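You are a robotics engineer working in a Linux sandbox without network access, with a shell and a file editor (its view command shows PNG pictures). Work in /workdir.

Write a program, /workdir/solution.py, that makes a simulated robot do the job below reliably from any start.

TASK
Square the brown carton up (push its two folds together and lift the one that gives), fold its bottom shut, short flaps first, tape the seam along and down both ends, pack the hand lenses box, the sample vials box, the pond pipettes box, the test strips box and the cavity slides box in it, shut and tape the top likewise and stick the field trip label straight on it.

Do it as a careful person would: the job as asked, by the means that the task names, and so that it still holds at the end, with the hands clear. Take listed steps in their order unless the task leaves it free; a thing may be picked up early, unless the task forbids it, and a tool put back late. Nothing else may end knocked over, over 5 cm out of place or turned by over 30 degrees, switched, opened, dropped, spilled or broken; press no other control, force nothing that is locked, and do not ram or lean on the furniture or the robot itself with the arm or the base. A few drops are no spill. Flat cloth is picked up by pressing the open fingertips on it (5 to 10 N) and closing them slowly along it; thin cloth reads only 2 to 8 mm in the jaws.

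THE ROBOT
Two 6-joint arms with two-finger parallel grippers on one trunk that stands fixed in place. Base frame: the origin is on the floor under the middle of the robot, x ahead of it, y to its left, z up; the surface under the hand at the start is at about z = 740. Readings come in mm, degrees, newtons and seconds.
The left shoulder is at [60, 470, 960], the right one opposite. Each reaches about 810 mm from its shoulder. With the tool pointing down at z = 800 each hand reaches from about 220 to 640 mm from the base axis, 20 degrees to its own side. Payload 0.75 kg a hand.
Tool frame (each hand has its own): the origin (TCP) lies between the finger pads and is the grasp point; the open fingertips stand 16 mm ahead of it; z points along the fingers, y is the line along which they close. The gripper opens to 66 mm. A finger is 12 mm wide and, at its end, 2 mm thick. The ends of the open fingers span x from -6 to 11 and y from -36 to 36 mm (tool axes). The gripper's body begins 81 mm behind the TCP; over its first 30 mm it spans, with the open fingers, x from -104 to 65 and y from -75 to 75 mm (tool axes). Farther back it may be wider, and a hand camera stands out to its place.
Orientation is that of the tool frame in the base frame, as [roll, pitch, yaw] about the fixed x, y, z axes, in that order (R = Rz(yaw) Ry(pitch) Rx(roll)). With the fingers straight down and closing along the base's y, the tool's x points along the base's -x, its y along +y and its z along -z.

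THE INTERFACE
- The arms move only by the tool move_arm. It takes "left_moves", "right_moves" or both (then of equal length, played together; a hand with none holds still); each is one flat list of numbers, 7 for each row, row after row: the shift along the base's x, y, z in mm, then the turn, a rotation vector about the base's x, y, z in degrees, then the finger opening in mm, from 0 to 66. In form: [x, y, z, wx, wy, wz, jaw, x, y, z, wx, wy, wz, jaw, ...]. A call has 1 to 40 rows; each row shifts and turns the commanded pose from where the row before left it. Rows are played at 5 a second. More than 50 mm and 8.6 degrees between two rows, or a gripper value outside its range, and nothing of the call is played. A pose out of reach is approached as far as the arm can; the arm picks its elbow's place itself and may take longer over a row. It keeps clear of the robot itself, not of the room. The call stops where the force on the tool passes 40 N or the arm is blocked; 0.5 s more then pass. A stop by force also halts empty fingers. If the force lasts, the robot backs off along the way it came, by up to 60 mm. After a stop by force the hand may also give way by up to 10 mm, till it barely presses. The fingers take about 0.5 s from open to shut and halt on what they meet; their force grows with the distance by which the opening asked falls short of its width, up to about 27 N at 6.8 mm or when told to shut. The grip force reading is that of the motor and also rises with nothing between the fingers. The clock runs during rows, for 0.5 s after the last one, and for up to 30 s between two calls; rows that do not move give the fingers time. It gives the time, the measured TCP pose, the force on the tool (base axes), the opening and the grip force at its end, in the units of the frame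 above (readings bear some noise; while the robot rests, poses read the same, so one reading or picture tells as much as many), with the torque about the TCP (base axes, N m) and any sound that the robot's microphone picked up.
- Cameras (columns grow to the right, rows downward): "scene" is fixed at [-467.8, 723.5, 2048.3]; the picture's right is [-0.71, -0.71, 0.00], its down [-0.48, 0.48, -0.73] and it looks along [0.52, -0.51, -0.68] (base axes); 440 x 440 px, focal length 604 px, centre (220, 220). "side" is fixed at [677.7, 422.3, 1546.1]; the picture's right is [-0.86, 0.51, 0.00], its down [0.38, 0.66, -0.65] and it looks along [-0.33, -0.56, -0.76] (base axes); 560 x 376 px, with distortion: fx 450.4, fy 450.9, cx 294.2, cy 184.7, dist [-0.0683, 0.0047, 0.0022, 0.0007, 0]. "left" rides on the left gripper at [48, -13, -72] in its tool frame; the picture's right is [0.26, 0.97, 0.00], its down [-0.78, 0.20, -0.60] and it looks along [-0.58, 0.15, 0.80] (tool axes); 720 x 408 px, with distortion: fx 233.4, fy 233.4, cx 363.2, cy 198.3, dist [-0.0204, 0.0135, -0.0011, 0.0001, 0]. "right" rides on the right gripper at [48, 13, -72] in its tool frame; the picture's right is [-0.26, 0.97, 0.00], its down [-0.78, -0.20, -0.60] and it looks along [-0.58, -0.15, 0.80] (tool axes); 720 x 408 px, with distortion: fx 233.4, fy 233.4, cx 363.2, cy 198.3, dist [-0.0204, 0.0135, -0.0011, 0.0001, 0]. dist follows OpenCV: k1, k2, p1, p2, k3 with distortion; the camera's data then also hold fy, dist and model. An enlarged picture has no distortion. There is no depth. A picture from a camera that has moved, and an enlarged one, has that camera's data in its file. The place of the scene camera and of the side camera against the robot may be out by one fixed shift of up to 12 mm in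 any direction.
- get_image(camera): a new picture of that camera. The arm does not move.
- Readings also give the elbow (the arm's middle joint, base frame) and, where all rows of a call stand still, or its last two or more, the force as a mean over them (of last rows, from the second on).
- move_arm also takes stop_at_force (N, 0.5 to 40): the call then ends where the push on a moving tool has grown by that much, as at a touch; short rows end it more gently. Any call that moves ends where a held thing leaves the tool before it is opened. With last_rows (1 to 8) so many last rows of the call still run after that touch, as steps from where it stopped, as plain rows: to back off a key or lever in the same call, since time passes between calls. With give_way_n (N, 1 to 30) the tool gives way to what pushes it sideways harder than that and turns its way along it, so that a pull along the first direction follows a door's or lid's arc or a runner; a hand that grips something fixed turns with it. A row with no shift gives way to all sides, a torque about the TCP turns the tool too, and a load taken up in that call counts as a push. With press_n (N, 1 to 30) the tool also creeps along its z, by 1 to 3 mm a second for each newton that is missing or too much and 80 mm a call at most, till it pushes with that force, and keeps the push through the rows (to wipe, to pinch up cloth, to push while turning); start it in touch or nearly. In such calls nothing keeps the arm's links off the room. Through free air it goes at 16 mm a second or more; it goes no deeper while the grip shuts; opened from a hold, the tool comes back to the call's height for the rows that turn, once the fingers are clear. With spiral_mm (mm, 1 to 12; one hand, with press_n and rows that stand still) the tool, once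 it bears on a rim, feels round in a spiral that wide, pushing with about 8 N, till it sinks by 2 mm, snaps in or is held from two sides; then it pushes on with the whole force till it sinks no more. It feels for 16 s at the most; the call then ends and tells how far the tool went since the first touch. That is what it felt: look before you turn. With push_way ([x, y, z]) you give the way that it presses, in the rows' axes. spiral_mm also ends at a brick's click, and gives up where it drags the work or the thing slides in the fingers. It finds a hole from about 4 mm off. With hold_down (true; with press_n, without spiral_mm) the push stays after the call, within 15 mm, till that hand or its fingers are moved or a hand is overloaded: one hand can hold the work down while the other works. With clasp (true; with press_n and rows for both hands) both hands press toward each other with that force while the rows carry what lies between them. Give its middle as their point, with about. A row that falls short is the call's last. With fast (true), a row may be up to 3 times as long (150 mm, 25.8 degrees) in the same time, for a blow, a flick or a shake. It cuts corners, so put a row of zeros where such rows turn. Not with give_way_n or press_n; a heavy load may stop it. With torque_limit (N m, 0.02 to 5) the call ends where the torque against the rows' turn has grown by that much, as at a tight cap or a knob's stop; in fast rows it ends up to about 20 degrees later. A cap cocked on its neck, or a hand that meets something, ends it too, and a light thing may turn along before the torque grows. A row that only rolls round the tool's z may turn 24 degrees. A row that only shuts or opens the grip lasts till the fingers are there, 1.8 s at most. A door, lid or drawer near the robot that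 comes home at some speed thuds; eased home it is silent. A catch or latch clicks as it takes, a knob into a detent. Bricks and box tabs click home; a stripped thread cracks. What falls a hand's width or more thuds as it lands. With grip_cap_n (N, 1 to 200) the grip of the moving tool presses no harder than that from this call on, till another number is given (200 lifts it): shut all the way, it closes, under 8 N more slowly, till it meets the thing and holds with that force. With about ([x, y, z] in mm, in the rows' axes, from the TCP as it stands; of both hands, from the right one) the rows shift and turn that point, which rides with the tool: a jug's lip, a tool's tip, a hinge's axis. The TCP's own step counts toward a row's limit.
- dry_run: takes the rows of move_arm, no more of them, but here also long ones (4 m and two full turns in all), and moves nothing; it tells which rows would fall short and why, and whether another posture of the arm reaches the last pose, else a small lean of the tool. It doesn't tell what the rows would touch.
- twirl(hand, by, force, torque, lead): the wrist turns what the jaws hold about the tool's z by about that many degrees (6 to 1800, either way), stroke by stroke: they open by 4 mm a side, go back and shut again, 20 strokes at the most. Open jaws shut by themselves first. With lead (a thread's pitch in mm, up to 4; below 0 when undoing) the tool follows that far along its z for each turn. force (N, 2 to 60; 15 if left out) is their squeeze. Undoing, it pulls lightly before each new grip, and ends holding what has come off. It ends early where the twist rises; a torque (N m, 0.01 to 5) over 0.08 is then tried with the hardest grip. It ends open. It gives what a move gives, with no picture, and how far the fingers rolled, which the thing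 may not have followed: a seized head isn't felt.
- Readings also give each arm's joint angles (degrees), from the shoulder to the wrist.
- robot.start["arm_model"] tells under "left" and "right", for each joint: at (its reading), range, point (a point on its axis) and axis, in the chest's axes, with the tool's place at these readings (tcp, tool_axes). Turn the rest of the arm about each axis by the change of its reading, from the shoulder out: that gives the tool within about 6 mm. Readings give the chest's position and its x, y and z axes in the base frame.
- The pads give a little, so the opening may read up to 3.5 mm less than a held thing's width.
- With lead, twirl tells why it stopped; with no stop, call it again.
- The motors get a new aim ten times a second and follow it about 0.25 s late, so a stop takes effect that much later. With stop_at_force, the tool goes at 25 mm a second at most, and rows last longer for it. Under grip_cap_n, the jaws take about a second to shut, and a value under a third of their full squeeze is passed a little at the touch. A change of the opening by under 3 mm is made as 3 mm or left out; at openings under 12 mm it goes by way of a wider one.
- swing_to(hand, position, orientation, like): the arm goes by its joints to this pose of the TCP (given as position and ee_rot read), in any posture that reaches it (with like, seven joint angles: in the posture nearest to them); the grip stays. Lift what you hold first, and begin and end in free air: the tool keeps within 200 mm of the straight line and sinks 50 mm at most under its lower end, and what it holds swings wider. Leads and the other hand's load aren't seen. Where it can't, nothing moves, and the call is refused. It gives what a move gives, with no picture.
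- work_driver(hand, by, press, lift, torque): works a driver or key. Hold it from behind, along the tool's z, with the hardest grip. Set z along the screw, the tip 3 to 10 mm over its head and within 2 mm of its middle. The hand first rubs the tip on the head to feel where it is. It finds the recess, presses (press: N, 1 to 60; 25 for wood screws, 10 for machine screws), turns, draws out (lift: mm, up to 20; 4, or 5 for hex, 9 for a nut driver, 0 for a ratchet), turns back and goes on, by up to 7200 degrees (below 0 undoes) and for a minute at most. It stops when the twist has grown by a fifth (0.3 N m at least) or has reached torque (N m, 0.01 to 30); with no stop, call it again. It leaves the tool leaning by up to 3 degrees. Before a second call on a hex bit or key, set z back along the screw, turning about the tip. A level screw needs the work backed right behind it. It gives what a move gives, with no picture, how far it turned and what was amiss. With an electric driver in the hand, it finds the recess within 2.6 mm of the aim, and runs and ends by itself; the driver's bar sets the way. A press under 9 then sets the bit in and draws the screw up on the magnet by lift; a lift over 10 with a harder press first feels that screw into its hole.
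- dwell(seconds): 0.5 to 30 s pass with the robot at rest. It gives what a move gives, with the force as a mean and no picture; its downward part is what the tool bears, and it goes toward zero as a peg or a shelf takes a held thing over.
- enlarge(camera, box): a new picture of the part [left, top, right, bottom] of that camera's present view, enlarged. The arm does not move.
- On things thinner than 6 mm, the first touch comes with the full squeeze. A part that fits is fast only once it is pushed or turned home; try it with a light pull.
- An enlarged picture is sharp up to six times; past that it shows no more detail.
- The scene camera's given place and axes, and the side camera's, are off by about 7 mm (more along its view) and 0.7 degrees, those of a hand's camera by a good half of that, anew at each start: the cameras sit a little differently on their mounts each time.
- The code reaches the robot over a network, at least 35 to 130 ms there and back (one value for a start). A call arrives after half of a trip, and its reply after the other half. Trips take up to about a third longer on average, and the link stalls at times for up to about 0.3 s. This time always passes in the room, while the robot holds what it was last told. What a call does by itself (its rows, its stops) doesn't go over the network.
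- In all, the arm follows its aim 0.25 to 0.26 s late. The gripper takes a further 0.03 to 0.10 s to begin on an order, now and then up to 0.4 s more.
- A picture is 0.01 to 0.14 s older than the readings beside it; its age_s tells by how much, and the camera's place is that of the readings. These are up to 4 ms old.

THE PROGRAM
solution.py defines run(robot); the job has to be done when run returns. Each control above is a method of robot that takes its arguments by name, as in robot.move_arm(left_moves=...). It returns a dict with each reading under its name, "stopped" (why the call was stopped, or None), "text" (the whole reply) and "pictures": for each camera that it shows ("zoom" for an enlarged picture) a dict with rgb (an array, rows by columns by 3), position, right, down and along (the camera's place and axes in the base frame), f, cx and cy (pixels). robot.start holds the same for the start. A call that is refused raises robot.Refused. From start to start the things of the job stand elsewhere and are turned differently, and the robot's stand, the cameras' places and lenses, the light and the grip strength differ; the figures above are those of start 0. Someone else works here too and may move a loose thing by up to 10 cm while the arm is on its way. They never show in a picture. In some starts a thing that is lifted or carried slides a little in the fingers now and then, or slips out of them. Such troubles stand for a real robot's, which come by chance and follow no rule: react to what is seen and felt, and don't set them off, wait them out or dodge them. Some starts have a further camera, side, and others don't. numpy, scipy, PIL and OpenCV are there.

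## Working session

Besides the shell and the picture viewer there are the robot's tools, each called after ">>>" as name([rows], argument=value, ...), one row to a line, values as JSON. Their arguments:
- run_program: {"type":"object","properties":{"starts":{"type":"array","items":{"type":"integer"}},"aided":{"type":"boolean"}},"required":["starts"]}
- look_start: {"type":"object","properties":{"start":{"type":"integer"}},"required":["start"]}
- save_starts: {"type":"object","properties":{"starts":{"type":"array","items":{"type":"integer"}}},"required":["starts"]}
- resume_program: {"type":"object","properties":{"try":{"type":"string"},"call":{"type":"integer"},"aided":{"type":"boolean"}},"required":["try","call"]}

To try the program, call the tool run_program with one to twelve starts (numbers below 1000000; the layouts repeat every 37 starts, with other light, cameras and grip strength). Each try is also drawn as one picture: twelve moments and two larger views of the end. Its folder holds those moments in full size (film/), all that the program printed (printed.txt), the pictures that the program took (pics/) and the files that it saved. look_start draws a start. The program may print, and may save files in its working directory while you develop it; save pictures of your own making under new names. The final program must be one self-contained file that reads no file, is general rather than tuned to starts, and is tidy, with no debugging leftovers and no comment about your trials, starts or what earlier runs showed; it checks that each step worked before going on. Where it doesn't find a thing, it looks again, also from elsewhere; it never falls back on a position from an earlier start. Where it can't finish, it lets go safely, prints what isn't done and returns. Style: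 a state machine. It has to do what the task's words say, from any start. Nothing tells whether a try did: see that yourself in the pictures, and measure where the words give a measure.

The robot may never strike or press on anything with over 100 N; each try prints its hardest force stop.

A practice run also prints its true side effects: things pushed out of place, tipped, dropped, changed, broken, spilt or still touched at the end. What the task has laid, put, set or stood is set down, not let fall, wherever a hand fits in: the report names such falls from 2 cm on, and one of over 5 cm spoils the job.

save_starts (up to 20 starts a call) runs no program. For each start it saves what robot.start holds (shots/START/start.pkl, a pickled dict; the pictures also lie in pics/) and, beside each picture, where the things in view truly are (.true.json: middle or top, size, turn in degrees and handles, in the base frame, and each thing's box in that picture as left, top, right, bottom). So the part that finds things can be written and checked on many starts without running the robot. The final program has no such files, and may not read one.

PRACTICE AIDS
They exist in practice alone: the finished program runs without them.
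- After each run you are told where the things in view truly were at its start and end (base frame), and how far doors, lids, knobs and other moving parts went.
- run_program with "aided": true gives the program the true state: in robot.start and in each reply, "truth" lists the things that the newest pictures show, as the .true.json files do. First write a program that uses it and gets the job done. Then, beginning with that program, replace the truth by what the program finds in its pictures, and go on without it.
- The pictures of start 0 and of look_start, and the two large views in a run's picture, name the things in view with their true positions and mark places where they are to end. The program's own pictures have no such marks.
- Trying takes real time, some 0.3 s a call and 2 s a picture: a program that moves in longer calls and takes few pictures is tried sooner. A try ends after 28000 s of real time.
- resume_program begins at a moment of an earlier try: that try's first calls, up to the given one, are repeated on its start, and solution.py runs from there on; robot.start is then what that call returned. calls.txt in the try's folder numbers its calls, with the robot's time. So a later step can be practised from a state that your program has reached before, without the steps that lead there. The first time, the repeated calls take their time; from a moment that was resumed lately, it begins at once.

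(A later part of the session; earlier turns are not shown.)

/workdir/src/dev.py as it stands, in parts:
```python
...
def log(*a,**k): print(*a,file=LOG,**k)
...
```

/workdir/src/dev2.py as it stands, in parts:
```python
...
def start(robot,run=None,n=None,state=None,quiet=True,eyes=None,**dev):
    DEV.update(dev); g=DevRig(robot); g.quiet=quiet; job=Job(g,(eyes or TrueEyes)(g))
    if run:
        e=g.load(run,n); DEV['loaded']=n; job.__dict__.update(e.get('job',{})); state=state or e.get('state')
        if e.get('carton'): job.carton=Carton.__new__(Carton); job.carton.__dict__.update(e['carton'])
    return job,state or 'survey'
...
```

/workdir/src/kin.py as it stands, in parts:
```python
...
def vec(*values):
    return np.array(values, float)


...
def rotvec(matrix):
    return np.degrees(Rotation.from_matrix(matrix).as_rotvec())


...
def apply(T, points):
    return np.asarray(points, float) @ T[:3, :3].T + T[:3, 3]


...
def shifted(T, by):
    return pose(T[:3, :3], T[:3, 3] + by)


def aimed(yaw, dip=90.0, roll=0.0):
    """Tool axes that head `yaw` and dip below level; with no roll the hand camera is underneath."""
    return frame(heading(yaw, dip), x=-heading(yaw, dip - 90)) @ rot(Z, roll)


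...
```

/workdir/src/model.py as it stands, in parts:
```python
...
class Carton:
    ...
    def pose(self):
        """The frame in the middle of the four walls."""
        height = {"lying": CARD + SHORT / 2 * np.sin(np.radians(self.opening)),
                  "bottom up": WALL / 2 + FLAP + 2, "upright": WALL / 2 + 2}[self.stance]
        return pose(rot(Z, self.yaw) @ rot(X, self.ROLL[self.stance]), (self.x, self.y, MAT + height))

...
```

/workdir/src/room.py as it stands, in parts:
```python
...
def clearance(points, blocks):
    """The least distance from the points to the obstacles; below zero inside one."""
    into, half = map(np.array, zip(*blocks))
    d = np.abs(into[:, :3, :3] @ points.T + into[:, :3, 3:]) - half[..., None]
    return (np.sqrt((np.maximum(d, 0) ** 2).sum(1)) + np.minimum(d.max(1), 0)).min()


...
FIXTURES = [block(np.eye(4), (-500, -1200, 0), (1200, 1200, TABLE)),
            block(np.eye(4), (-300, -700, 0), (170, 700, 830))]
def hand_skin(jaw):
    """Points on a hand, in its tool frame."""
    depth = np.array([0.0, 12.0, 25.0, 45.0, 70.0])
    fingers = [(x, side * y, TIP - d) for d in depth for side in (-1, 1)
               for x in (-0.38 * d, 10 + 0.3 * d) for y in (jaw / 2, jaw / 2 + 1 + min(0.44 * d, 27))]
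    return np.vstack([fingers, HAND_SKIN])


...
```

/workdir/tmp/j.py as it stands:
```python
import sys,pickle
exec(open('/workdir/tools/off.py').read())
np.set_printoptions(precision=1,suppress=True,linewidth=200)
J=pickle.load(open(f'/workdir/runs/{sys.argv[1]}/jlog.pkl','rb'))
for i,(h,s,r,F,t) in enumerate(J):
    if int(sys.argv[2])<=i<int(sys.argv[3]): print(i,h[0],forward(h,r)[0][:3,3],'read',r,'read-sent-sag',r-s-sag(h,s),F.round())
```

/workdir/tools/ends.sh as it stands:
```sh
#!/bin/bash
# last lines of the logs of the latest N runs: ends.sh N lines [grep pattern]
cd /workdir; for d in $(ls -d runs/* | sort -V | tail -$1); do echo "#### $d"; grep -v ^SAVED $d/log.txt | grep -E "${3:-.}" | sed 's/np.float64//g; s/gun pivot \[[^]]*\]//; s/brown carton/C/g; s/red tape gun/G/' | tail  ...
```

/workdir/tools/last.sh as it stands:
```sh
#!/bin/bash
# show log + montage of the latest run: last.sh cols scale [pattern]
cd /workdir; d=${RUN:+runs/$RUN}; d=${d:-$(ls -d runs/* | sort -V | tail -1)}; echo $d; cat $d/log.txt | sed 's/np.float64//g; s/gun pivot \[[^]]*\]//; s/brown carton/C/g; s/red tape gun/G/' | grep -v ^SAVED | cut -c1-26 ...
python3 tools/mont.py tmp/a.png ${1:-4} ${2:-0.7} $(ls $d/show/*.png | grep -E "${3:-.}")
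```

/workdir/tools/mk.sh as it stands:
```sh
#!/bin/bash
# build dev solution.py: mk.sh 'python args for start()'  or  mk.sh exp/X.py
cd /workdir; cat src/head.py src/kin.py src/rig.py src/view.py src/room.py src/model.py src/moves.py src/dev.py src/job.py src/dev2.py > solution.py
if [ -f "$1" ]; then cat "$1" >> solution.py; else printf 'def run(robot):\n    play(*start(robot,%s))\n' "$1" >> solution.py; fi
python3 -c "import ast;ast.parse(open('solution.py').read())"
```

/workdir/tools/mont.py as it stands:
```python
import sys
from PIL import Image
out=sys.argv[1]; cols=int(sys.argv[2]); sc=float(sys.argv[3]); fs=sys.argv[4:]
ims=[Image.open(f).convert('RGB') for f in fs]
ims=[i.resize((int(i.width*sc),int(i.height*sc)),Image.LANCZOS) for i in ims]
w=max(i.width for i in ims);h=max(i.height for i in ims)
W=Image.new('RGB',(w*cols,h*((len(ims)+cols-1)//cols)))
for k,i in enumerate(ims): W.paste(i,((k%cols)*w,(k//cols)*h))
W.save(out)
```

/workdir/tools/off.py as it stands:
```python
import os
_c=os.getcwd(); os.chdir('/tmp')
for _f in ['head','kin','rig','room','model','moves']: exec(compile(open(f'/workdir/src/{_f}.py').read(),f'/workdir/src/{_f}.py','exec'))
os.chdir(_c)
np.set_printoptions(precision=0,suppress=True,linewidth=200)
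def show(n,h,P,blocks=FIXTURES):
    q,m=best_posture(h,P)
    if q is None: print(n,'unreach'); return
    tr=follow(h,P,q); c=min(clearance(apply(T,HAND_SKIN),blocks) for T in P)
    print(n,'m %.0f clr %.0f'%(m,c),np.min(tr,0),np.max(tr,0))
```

View /workdir/tmp/a.png

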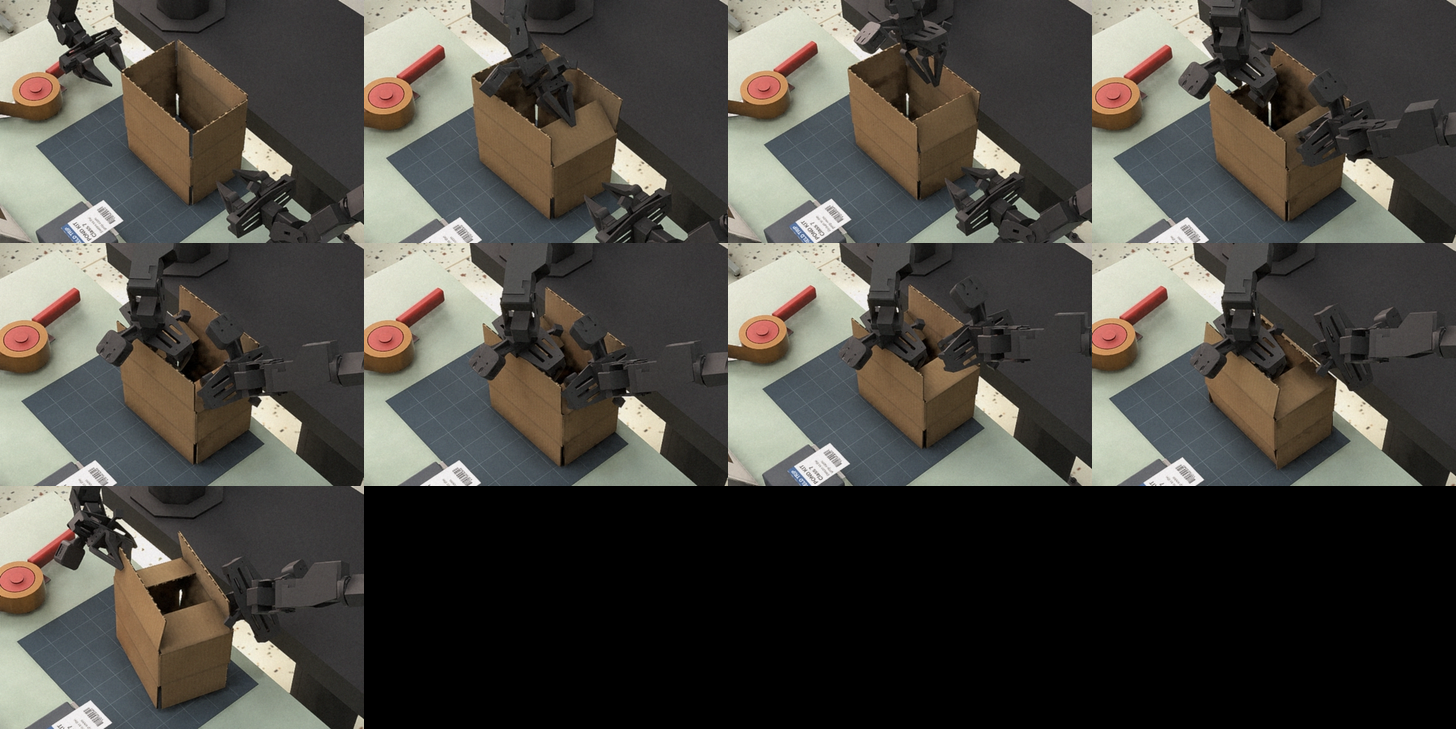

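```bash
cd /workdir
RUN=082_start18 tools/last.sh 4 0.65 "0(1[4-9]|2[0-9])[0-9]_side" | sed -n '/== fold_short/,$p' | cut -c1-200
```

```text
== fold_short_flaps 120 t0
   TRUTH {'C': ([250.0, -155.0, 858.0], -88.0, 90)} Bb=0 Bw=93 Fb=-2 Lb=67 Lt=0 Lw=87 Rb=41 Rw=87
   TRUTH {'C': ([249.0, -156.0, 858.0], -88.0, 90)} Bb=0 Bw=93 Fb=-2 Lb=106 Lt=0 Lw=87 Rb=101 Rw=87
tip [  1.4  22.2 -24.6]
   TRUTH {'C': ([249.0, -150.0, 858.0], -88.0, 90)} Bb=-1 Bt=1 Bw=93 Fb=-1 Lb=105 Lw=87 Rb=112 Rw=87
   TRUTH {'C': ([249.0, -150.0, 858.0], -88.0, 90)} Bb=-1 Bt=1 Bw=93 Fb=-1 Lb=89 Lw=87 Rb=112 Rw=87
   CARTON bottom up [ 320.7 -150.   -87.6] open 87.3 res [0.7 0.9 1. ] dz -0.4
== fold_long_flaps 137 t0
   TRUTH {'C': ([261.0, -150.0, 858.0], -88.0, 90)} Bb=8 Bt=9 Bw=92 Fb=75 Lb=89 Lw=88 Rb=113 Rw=88
   TRUTH {'C': ([260.0, -145.0, 858.0], -92.0, 90)} Bb=77 Bw=93 Fb=89 Ft=-2 Lb=90 Lw=87 Rb=90 Rt=-0 Rw=87
   TRUTH {'C': ([251.0, -143.0, 858.0], -91.0, 90)} Bb=89 Bt=-1 Bw=93 Fb=90 Ft=3 Lb=90 Lw=87 Rb=90 Rw=87
   CARTON bottom up [ 322.4 -147.8  -91.1] open 87.3 res [1.3 1.3 1.1] dz -0.5
== fetch_gun 158 t0
    swing 5.2 pitch 0.4 w 21.8 roller [ 542.6 -550.1  858.4] carton None
    swing 5.1 pitch -0.1 w 21.8 roller [ 560.6 -543.5  873.4] carton None
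    swing 8.5 pitch 0.2 w 21.8 roller [ 567.  -539.7  879.7] carton [251.0, -143.0, 858.0]
    swing 12.3 pitch -0.4 w 21.8 roller [ 573.5 -536.2  884.5] carton [251.0, -143.0, 858.0]
== tape_seam 171 t275
    swing 13.0 pitch -0.1 w 21.8 roller [-142.5    1.3  -19.6] carton [252.0, -143.0, 858.0]
(-129.0, -46, 83)    swing 13.0 pitch -0.3 w 21.8 roller [-129.2    2.   -45.3] carton [252.0, -143.0, 858.0]
177 t287 r p[ 314.1  -22.7 1095.4] e[-5.4  7.2 -4.9] F[ -7. -13. -15.] w22.7  heard=rip
(-121.0, -46, 83, 6)    swing 13.3 pitch 6.5 w 22.7 roller [-122.3    3.3  -44.7] carton [250.0, -141.0, 858.0]
179 t289 r p[ 310.8  -41.1 1133.3] e[-7.8  9.7 -8.7] F[11. 26.  7.] w22.7  heard=rip
(-121.0, -4, 78, 6)    swing 13.2 pitch 6.4 w 22.7 roller [-122.5    0.8   -6.6] carton [250.0, -141.0, 858.0]
low 3.216678909139006
181 t294 r p[ 310.   -90.6 1152.1] e[ 0.8  0.  -0.8] F[ 8. 11.  8.] w21.8  heard=rip, rip
(-86, 14.0, 75, 6, 85)    swing 12.8 pitch 1.7 w 21.8 roller [-90.1   1.8  13.4] carton [250.0, -141.0, 858.0]
   TRUTH {'C': ([250.0, -141.0, 858.0], -92.0, 90), 'G': ([325.0, -49.0, 1068.0], 89.0, 90)} Bb=90 Bw=93 Fb=90 Lb=90 Lw=87 Rb=90 Rw=87
186 t307 r p[ 300.7 -456.6 1005.5] e[-0.7  0.2 -1.9] F[-3.  6. -1.] w22.4  heard=rip, rip, rip, rip
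(90, 14.0, 14, 6, 90)    swing 13.0 pitch 4.2 w 22.4 roller [90.  -2.6 12.4] carton [255.0, -141.0, 858.0]
(126, -10, 12)    swing 12.1 pitch -0.3 w 21.8 roller [124.8   1.5  -7.8] carton [255.0, -141.0, 858.0]
190 t312 r p[ 295.4 -490.9  970.2] e[ 0.4 -4.4 -3.5] F[ 1. -5.  1.] w21.8  heard=rip
(121.0, -13, 12, 4.5, 180)    swing 11.2 pitch -1.7 w 21.8 roller [116.2   6.4   1.2] carton [257.0, -141.0, 858.0]
192 t314 r p[ 297.5 -471.9  990.3] e[ 1.5 -9.5  5. ] F[  1. -18.   6.] w22.7  heard=rip
(121.0, -50, 25, 4.5, 180)    swing 10.1 pitch 6.6 w 22.7 roller [104.4  20.1   8.2] carton [265.0, -141.0, 858.0]
(123.0, -54, 62, 4.5, 180)    swing -3.8 pitch 4.8 w 22.7 roller [81.8 71.1  9.5] carton [291.0, -134.0, 856.0]
196 t322 r p[ 297.7 -377.2 1153.4] e[ 1.  -1.3 -6.5] F[ -6.  -1. -12.] w21.8  heard=snap
(181.0, 20, 70)    swing -3.9 pitch -1.7 w 21.8 roller [192.3  63.4  34.7] carton [278.0, -139.0, 858.0]
   TRUTH {'C': ([272.0, -141.0, 858.0], -78.0, 90), 'G': ([336.0, -336.0, 1085.0], 47.0, 75)} Bb=90 Bw=93 Fb=90 Ft=1 Lb=90 Lw=87 Rb=90
== put_gun_back 200 t0
    swing 5.5 pitch -0.2 w 21.8 roller [ 596.6 -523.9  824.4] carton [272.0, -141.0, 858.0]
== turn_upright 205 t335
   TRUTH {'C': ([272.0, -141.0, 858.0], -78.0, 90), 'G': ([430.0, -559.0, 769.0], 29.0, 0)} Bb=90 Bw=93 Fb=90 Rb=90 Rt=-0 Rw=87
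   CARTON bottom up [ 343.1 -129.9  -78.4] open 87.3 res [0.9 1.1 1. ] dz -0.5
   TRUTH {'C': ([397.0, -157.0, 801.0], -93.0, 90)} Bb=90 Bw=93 Fb=90 Lb=90 Lt=0 Lw=87 Rt=-0 Rw=87
   TRUTH {'C': ([394.0, -158.0, 789.0], -93.0, 90)} Bt=0 Bw=93 Ft=1 Lb=90 Lt=-0 Lw=87 Rt=0 Rw=87
   CARTON upright [ 322.3 -157.3  -93.5] open 87.2 res [0.4 0.5 2. ] dz 1.1
== splay_flaps 222 t0
   TRUTH {'C': ([393.0, -157.0, 789.0], -93.0, 90)} Bb=90 Bt=0 Bw=93 Ft=1 Lb=90 Lt=-61 Lw=87 Rt=-80 Rw=87
   TRUTH {'C': ([394.0, -150.0, 789.0], -93.0, 90)} Bt=0 Bw=93 Ft=1 Lb=90 Lt=-30 Lw=87 Rt=-40 Rw=87
   CARTON upright [ 322.6 -150.3  -92.6] open 87.2 res [0.7 0.6 2. ] dz 1.0
   TRUTH {'C': ([398.0, -144.0, 789.0], -92.0, 90)} Bb=90 Bt=-78 Bw=93 Fb=90 Ft=-100 Lb=90 Lt=-30 Lw=87
   TRUTH {'C': ([396.0, -145.0, 789.0], -92.0, 90)} Bb=90 Bt=-39 Bw=93 Fb=90 Ft=-51 Lt=-30 Lw=87 Rt=-40
   CARTON upright [ 324.3 -145.6  -92.5] open 87.2 res [1.3 0.4 1.9] dz 1.0
== pack_boxes 240 t0
   put hand lenses [ 0.9 -3.7  3.6]
   box hand lenses [273.0, 69.0, 770.0] 84.0 20 was [270.  70. 756.]
   put hand lenses [ 1.2  0.9 -2.3]
   TRUTH {'C': ([392.0, -141.0, 789.0], -91.0, 90)} Bb=90 Bt=-39 Bw=93 Fb=90 Ft=-51 Lb=90 Lt=-30 Lw=87
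   CARTON upright [ 320.1 -142.9  -91.3] open 87.2 res [1.1 1.1 1.8] dz 0.8
== pack_boxes 269 t0
   put sample vials [ 0.2 -3.8  3.1]
   box sample vials [268.0, 47.0, 757.0] 78.0 0 was [270.  80. 757.]
   put sample vials [ 1.1 -2.6 -0.6]
   TRUTH {'C': ([393.0, -112.0, 789.0], -91.0, 90)} Bb=90 Bt=-39 Bw=93 Fb=90 Ft=-51 Lt=-30 Rt=-40 Rw=87
   CARTON upright [ 321.7 -114.   -90.9] open 87.2 res [0.7 0.6 1.8] dz 0.9
== pack_boxes 297 t0
TROUBLE no hand can take the pond pipettes box
   TRUTH {'C': ([393.0, -112.0, 789.0], -91.0, 90)} Bb=90 Bt=-39 Bw=93 Fb=90 Ft=-51 Lt=-30 Rt=-40 Rw=87
```

View /workdir/tmp/a.png

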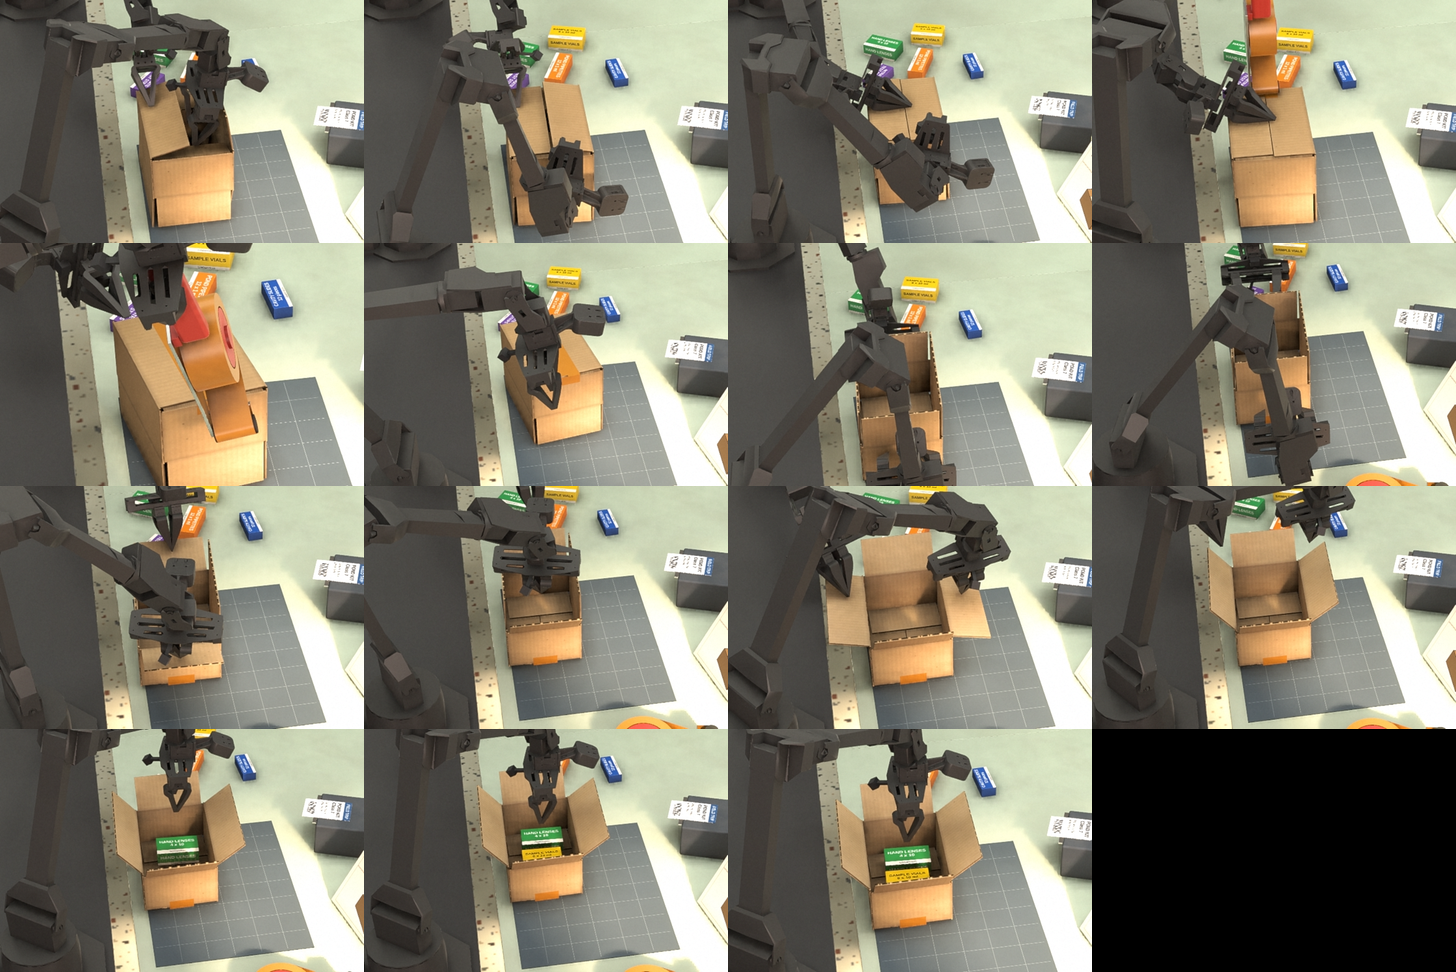

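```bash
cd /workdir && python3 tools/mont.py tmp/a.png 2 0.9 $(ls runs/082_start18/show/02[4-9]*_{left,right}.png | sort) $(ls runs/082_start24/show/*_left.png | tail -1) $(ls runs/082_start24/show/*_side.png | tail -1); cat runs/082_start24/log.txt | cut -c1-200| tail -8; python3 tmp/j.py 082_start24 36 60 | tail -6
```

```text
== clear_site 36 t0
SAVED 36
   put hand lenses [-0.7  0.8 -3. ]
   put sample vials [-1.1  1.2 -3.4]
64 t106 l p[230.4 114.4 794.4] e[ 1.  -0.   3.3] F[ 2. -0.  5.] w66.0  left hand out of reach, approached as far as the arm can=row 2 (row 2: the arm would meet the robot's body; short by 3.0 mm and 0
65 t107 l p[230.2 114.4 794. ] e[ 0.8  0.  24.9] F[ 2. -2.  5.] w65.7  left hand out of reach, approached as far as the arm can=row 1 (row 1: the arm would meet the robot's body; short by 14.0 mm and 
TROUBLE the test strips box is not in the jaws
   TRUTH {'brown carton': ([365.0, -126.0, 743.0], -98.0, 0), 'red tape gun': ([378.0, -518.0, 769.0], 15.0, 0)} Bb=0 Bw=178 Fb=0 Ft=0 Lb=0 Lt=0 Lw=2
43 l [271.2 359.7 772.2] read [ 28.   12.4 141.3  -0.9  31.2  -1.1] read-sent-sag [ 0.1 -0.3 -0.3 -0.2 -0.   0.2] [ 2. -0.  4.]
44 l [273.1 359.8 835.9] read [ 27.8  -0.4 139.1  -0.8  45.8  -1.5] read-sent-sag [-0.1  0.9  0.4 -0.1 -0.5 -0.3] [ 0. -0. -6.]
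45 l [223.2 129.2 827.2] read [ 55.5  21.8 109.7  20.7  55.7 -81.7] read-sent-sag [-0.2 -0.5  0.5 -0.1 -0.2  0.1] [-3.  6.  2.]
46 l [224.3 127.7 794.7] read [ 55.5  26.1 110.5  22.2  50.5 -84.1] read-sent-sag [-0.1 -1.2 -0.4 -0.7  0.5  0.8] [ 2. -0.  5.]
47 l [224.1 127.7 794.3] read [ 55.5  26.2 110.5  22.4  50.5 -84.2] read-sent-sag [-0.1 -4.3 -0.5 -1.9  3.5  2.7] [ 2. -2.  5.]
48 l [220.9 128.9 791. ] read [ 55.7  26.6 110.7  22.5  50.5 -84.3] read-sent-sag [ 0.2  0.4  0.2  0.2 -0.  -0.2] [-1.  2.  1.]
```

View /workdir/tmp/a.png

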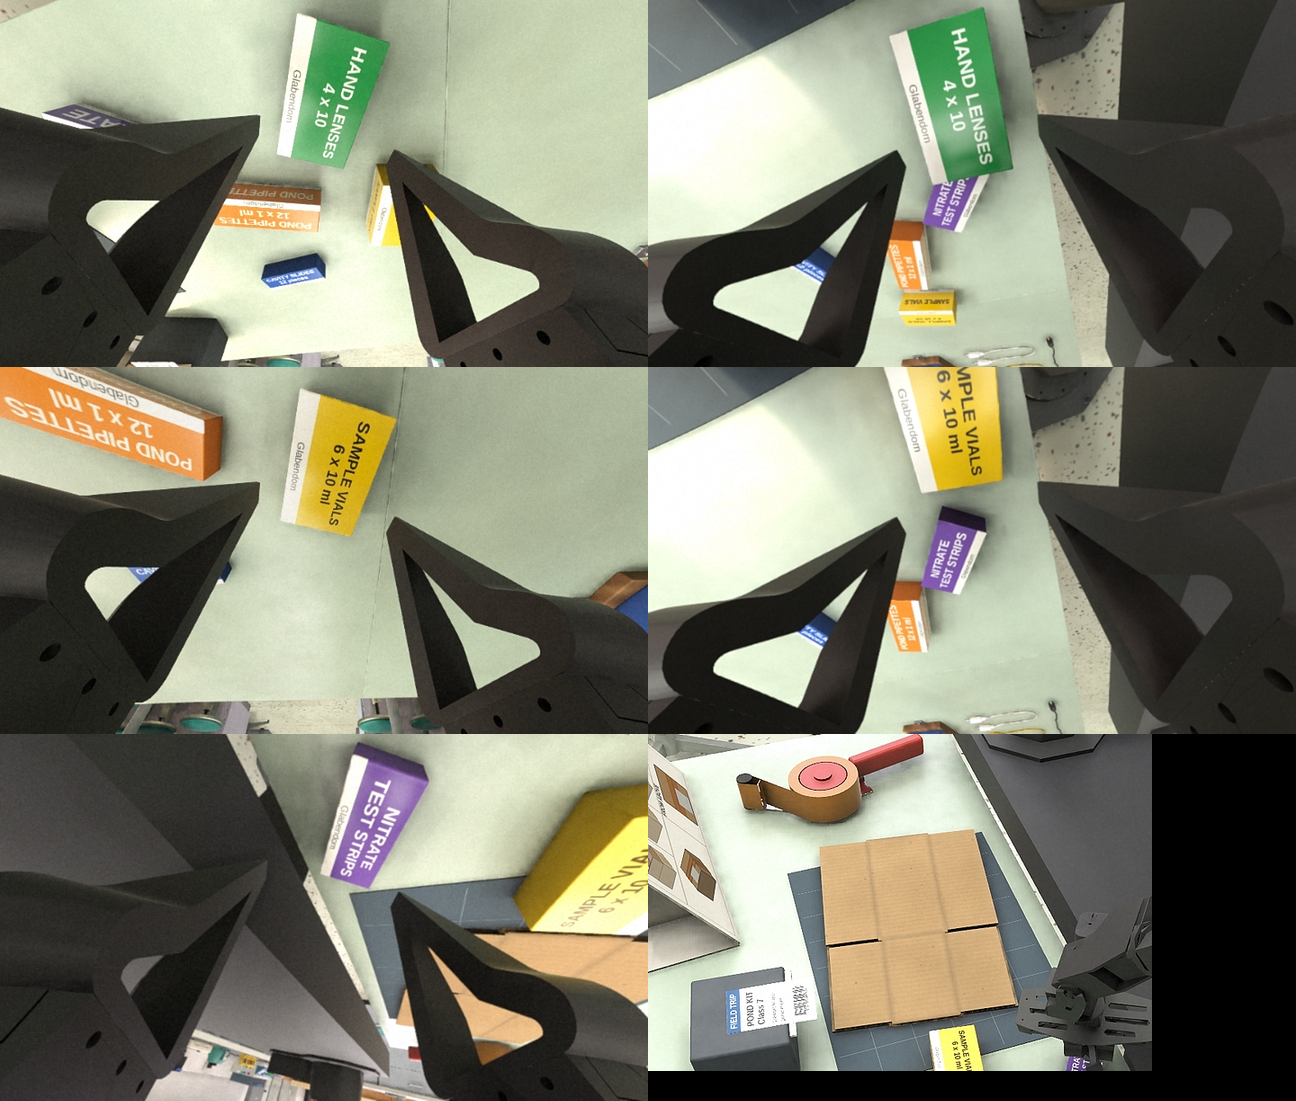

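```bash
cd /workdir && cat > exp/f14.py <<'E'
def run(robot):
    job,_=start(robot,'057_start8',37,quiet=False,goon=1); g=job.rig; a=g.left
    def ok(T):
        U=shifted(T,vec(100,0,120)); r=[]
        for A,B in ((a.told,U),(U,T)): r+=[*(B-A)[:3,3],*rotvec(B[:3,:3]@A[:3,:3].T),66.]
        t=robot.dry_run(left_moves=[float(x) for x in r])['text']
        if ok.n<2: log(t[:400]); ok.n+=1
        return 'body' not in t
    ok.n=0
    for y,z,dip,yaw in ((100,760,90,0),(300,760,90,0),(-30,760,90,0),(100,820,90,0),(100,880,90,0),(50,800,20,-90),(50,860,20,-90)):
        out=[]
        for roll in (0,45,90,180,270):
            lo,hi=90,340
            for k in range(6):
                m=(lo+hi)/2
                if ok(pose(aimed(yaw,dip,roll),(m,y,z))): hi=m
                else: lo=m
            T=pose(aimed(yaw,dip,roll),(hi,y,z)); P=apply(T,hand_skin(66)); out.append((roll,round(hi),round(clearance(P,FIXTURES[1:]))))
        log(y,z,dip,out)
E
tools/mk.sh exp/f14.py; python3 tmp/j.py 082_start24 20 45 | cut -c1-70; ls runs/082_start24/show | tr '\n' ' '
```

```text
20 l [ 292.4  412.5 1082.4] read [ 14.7 -29.7 114.3  -1.   84.5  -1. ]
21 r [ 314.5 -495.5 1082.1] read [ -2.8 -30.1 115.5  -3.8  78.5  -1. ]
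22 l [345.  182.3 832.6] read [ 45.7  24.6 101.3  -0.9  58.9  10.1] re
23 l [344.5 182.2 794.7] read [ 45.8  29.1 102.6  -1.1  53.2  10.6] re
24 l [344.  181.7 794.2] read [ 45.8  29.1 102.7  -1.   53.1  10.3] re
25 l [342.7 182.  771.7] read [ 45.8  31.8 103.5  -0.8  49.5  10.3] re
26 l [341.8 181.8 771.2] read [ 45.9  31.8 103.5  -0.8  49.5  10.2] re
27 l [342.1 181.8 831.8] read [ 45.9  24.5 101.7  -0.8  58.7  10.2] re
28 l [315.5 201.5 833.3] read [ 46.8  19.5 109.9  -0.9  55.6  -0.8] re
29 l [313.9 202.5 812.9] read [ 46.8  21.8 111.1  -0.8  52.1  -1. ] re
30 l [314.3 203.  811.8] read [ 46.7  22.  111.1  -0.7  52.1  -1.3] re
31 l [316.  202.6 771.2] read [ 46.5  27.7 111.7  -0.7  45.5  -1. ] re
32 l [316.3 202.9 770.8] read [ 46.6  27.7 111.8  -1.   45.3  -0.7] re
33 l [315.9 202.7 833.4] read [ 46.6  19.4 110.2  -0.8  55.4  -1. ] re
34 l [364.5  85.3 835.2] read [ 51.8  38.6  75.7  -0.5  70.5 133.3] re
35 l [364.7  84.3 799.3] read [ 51.9  41.8  77.2  -0.6  65.4 133.6] re
36 l [372.2  82.7 787.9] read [ 51.5  43.1  77.2  -1.   62.6 133.8] re
37 l [373.4  82.4 788.5] read [ 51.4  43.   77.2  -1.   62.4 133.7] re
38 l [363.3  84.3 834. ] read [ 52.   38.9  75.3  -0.6  70.9 133.8] re
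39 l [273.2 357.8 837.2] read [ 28.2  -0.5 138.9  -0.7  46.1  -1. ] re
40 l [270.7 359.5 814.9] read [ 28.1   3.5 140.2  -0.7  41.3  -1.3] re
41 l [270.7 359.8 814.7] read [ 28.    3.5 140.3  -0.7  41.2  -1.3] re
42 l [271.1 359.8 773.2] read [ 28.   12.2 141.3  -0.9  31.5  -1.1] re
43 l [271.2 359.7 772.2] read [ 28.   12.4 141.3  -0.9  31.2  -1.1] re
44 l [273.1 359.8 835.9] read [ 27.8  -0.4 139.1  -0.8  45.8  -1.5] re
0034_side.png 0036_side.png 0038_left.png 0051_left.png 0063_left.png 0068_side.png 
```

>>> resume_program(try="057_start8", call=37)

```text
start 8: the program ran to its end; ended at 64 s after 210 calls; force stops 0; side effects: none; picture: runs/083_start8/film.png
truly, at the start (base frame, mm): brown carton middle [390.0, -133.0, 743.0], turned -90.0 degrees; hand lenses box middle [283.0, 62.0, 756.0], turned -134.0 degrees; brown carton inside top [350.0, -133.0, 815.0], turned -90.0 degrees; sample vials box middle [438.0, 75.0, 757.0], turned 179.0 degrees; pond pipettes box middle [421.0, 240.0, 754.0], turned -88.0 degrees; test strips box middle [286.0, 250.0, 753.0], turned -109.0 degrees; cavity slides box middle [590.0, 115.0, 751.0], turned 120.0 degrees; field trip label middle [598.0, -108.0, 815.0], turned -90.0 degrees; brown carton back wall middle [390.0, -273.0, 752.0], turned to 178.0 degrees (shut 90.0, open 0.0); brown carton back top flap middle [471.0, -273.0, 752.0], turned to 0.0 degrees (shut 90.0, open 0.0); brown carton front top flap middle [471.0, -133.0, 743.0], turned to 0.0 degrees (shut 90.0, open 0.0); brown carton left wall middle [390.0, -98.0, 750.0], turned to 2.0 degrees (shut 90.0, open 0.0); brown carton back bottom flap middle [309.0, -273.0, 752.0], turned to 0.0 degrees (shut 90.0, open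 0.0); brown carton left top flap middle [467.0, -98.0, 750.0], turned to 0.0 degrees (shut 90.0, open 0.0); brown carton front bottom flap middle [309.0, -133.0, 743.0], turned to 0.0 degrees (shut 90.0, open 0.0); brown carton left bottom flap middle [313.0, -98.0, 750.0], turned to 0.0 degrees (shut 90.0, open 0.0)
truly, at the end (base frame, mm): brown carton middle [390.0, -133.0, 743.0], turned -90.0 degrees; hand lenses box middle [283.0, 62.0, 756.0], turned -134.0 degrees; brown carton inside top [350.0, -133.0, 815.0], turned -90.0 degrees; sample vials box middle [438.0, 75.0, 757.0], turned 179.0 degrees; pond pipettes box middle [421.0, 240.0, 754.0], turned -88.0 degrees; test strips box middle [286.0, 250.0, 753.0], turned -109.0 degrees; cavity slides box middle [590.0, 115.0, 751.0], turned 120.0 degrees; field trip label middle [598.0, -108.0, 815.0], turned -90.0 degrees; red tape gun middle [439.0, -519.0, 769.0], turned 10.0 degrees; brown carton right wall middle [390.0, -308.0, 746.0], turned to 2.0 degrees (shut 90.0, open 0.0); brown carton back bottom flap middle [309.0, -273.0, 752.0], turned to 0.0 degrees (shut 90.0, open 0.0); brown carton back wall middle [390.0, -273.0, 752.0], turned to 178.0 degrees (shut 90.0, open 0.0); brown carton right top flap middle [467.0, -308.0, 746.0], turned to -0.0 degrees (shut 90.0, open 0.0); brown carton back top flap middle [471.0, -273.0, 752.0], turned to 0.0 degrees (shut 90.0, open 0.0)
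truly, parts that move: brown carton back wall turns from 90 (shut) to 0 (open) degrees: 178 at the start, 178 to 178 on the way, 178 at the end; brown carton back top flap turns from 90 (shut) to 0 (open) degrees: 0 at the start, 0 to 0 on the way, 0 at the end; brown carton front top flap turns from 90 (shut) to 0 (open) degrees: 0 at the start, 0 to 0 on the way, 0 at the end; brown carton left wall turns from 90 (shut) to 0 (open) degrees: 2 at the start, 2 to 2 on the way, 2 at the end; brown carton back bottom flap turns from 90 (shut) to 0 (open) degrees: 0 at the start, 0 to 0 on the way, 0 at the end; brown carton left top flap turns from 90 (shut) to 0 (open) degrees: 0 at the start, 0 to 0 on the way, 0 at the end; brown carton front bottom flap turns from 90 (shut) to 0 (open) degrees: 0 at the start, 0 to 0 on the way, 0 at the end; brown carton left bottom flap turns from 90 (shut) to 0 (open) degrees: 0 at the start, 0 to 0 on the way, 0 at the end
```

```bash
cd /workdir && tools/ends.sh 1 30
```

```text
#### runs/083_start8
left hand would fall short: row 2 (row 2: the arm would meet the robot's body; short by 8.0 mm and 0.0 degrees; no clear posture reaches the last pose from here; it does with the tool turned by [-11.0, 11.0, 0.0] degrees about the
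every row is in reach
100 760 90 [(0, 235, 0), (45, 242, 2), (90, 254, 14), (180, 203, 2), (270, 238, 2)]
300 760 90 [(0, 238, 3), (45, 242, 2), (90, 254, 14), (180, 203, 2), (270, 238, 2)]
-30 760 90 [(0, 235, 0), (45, 242, 2), (90, 254, 14), (180, 203, 2), (270, 238, 2)]
100 820 90 [(0, 192, 4), (45, 223, 9), (90, 227, 12), (180, 192, 12), (270, 223, 8)]
100 880 90 [(0, 94, 34), (45, 94, 34), (90, 94, 34), (180, 94, 34), (270, 94, 34)]
50 800 20 [(0, 254, 14), (45, 94, -75), (90, 94, -71), (180, 254, 14), (270, 235, 0)]
50 860 20 [(0, 199, -1), (45, 94, -15), (90, 94, -11), (180, 199, 4), (270, 207, 2)]
```

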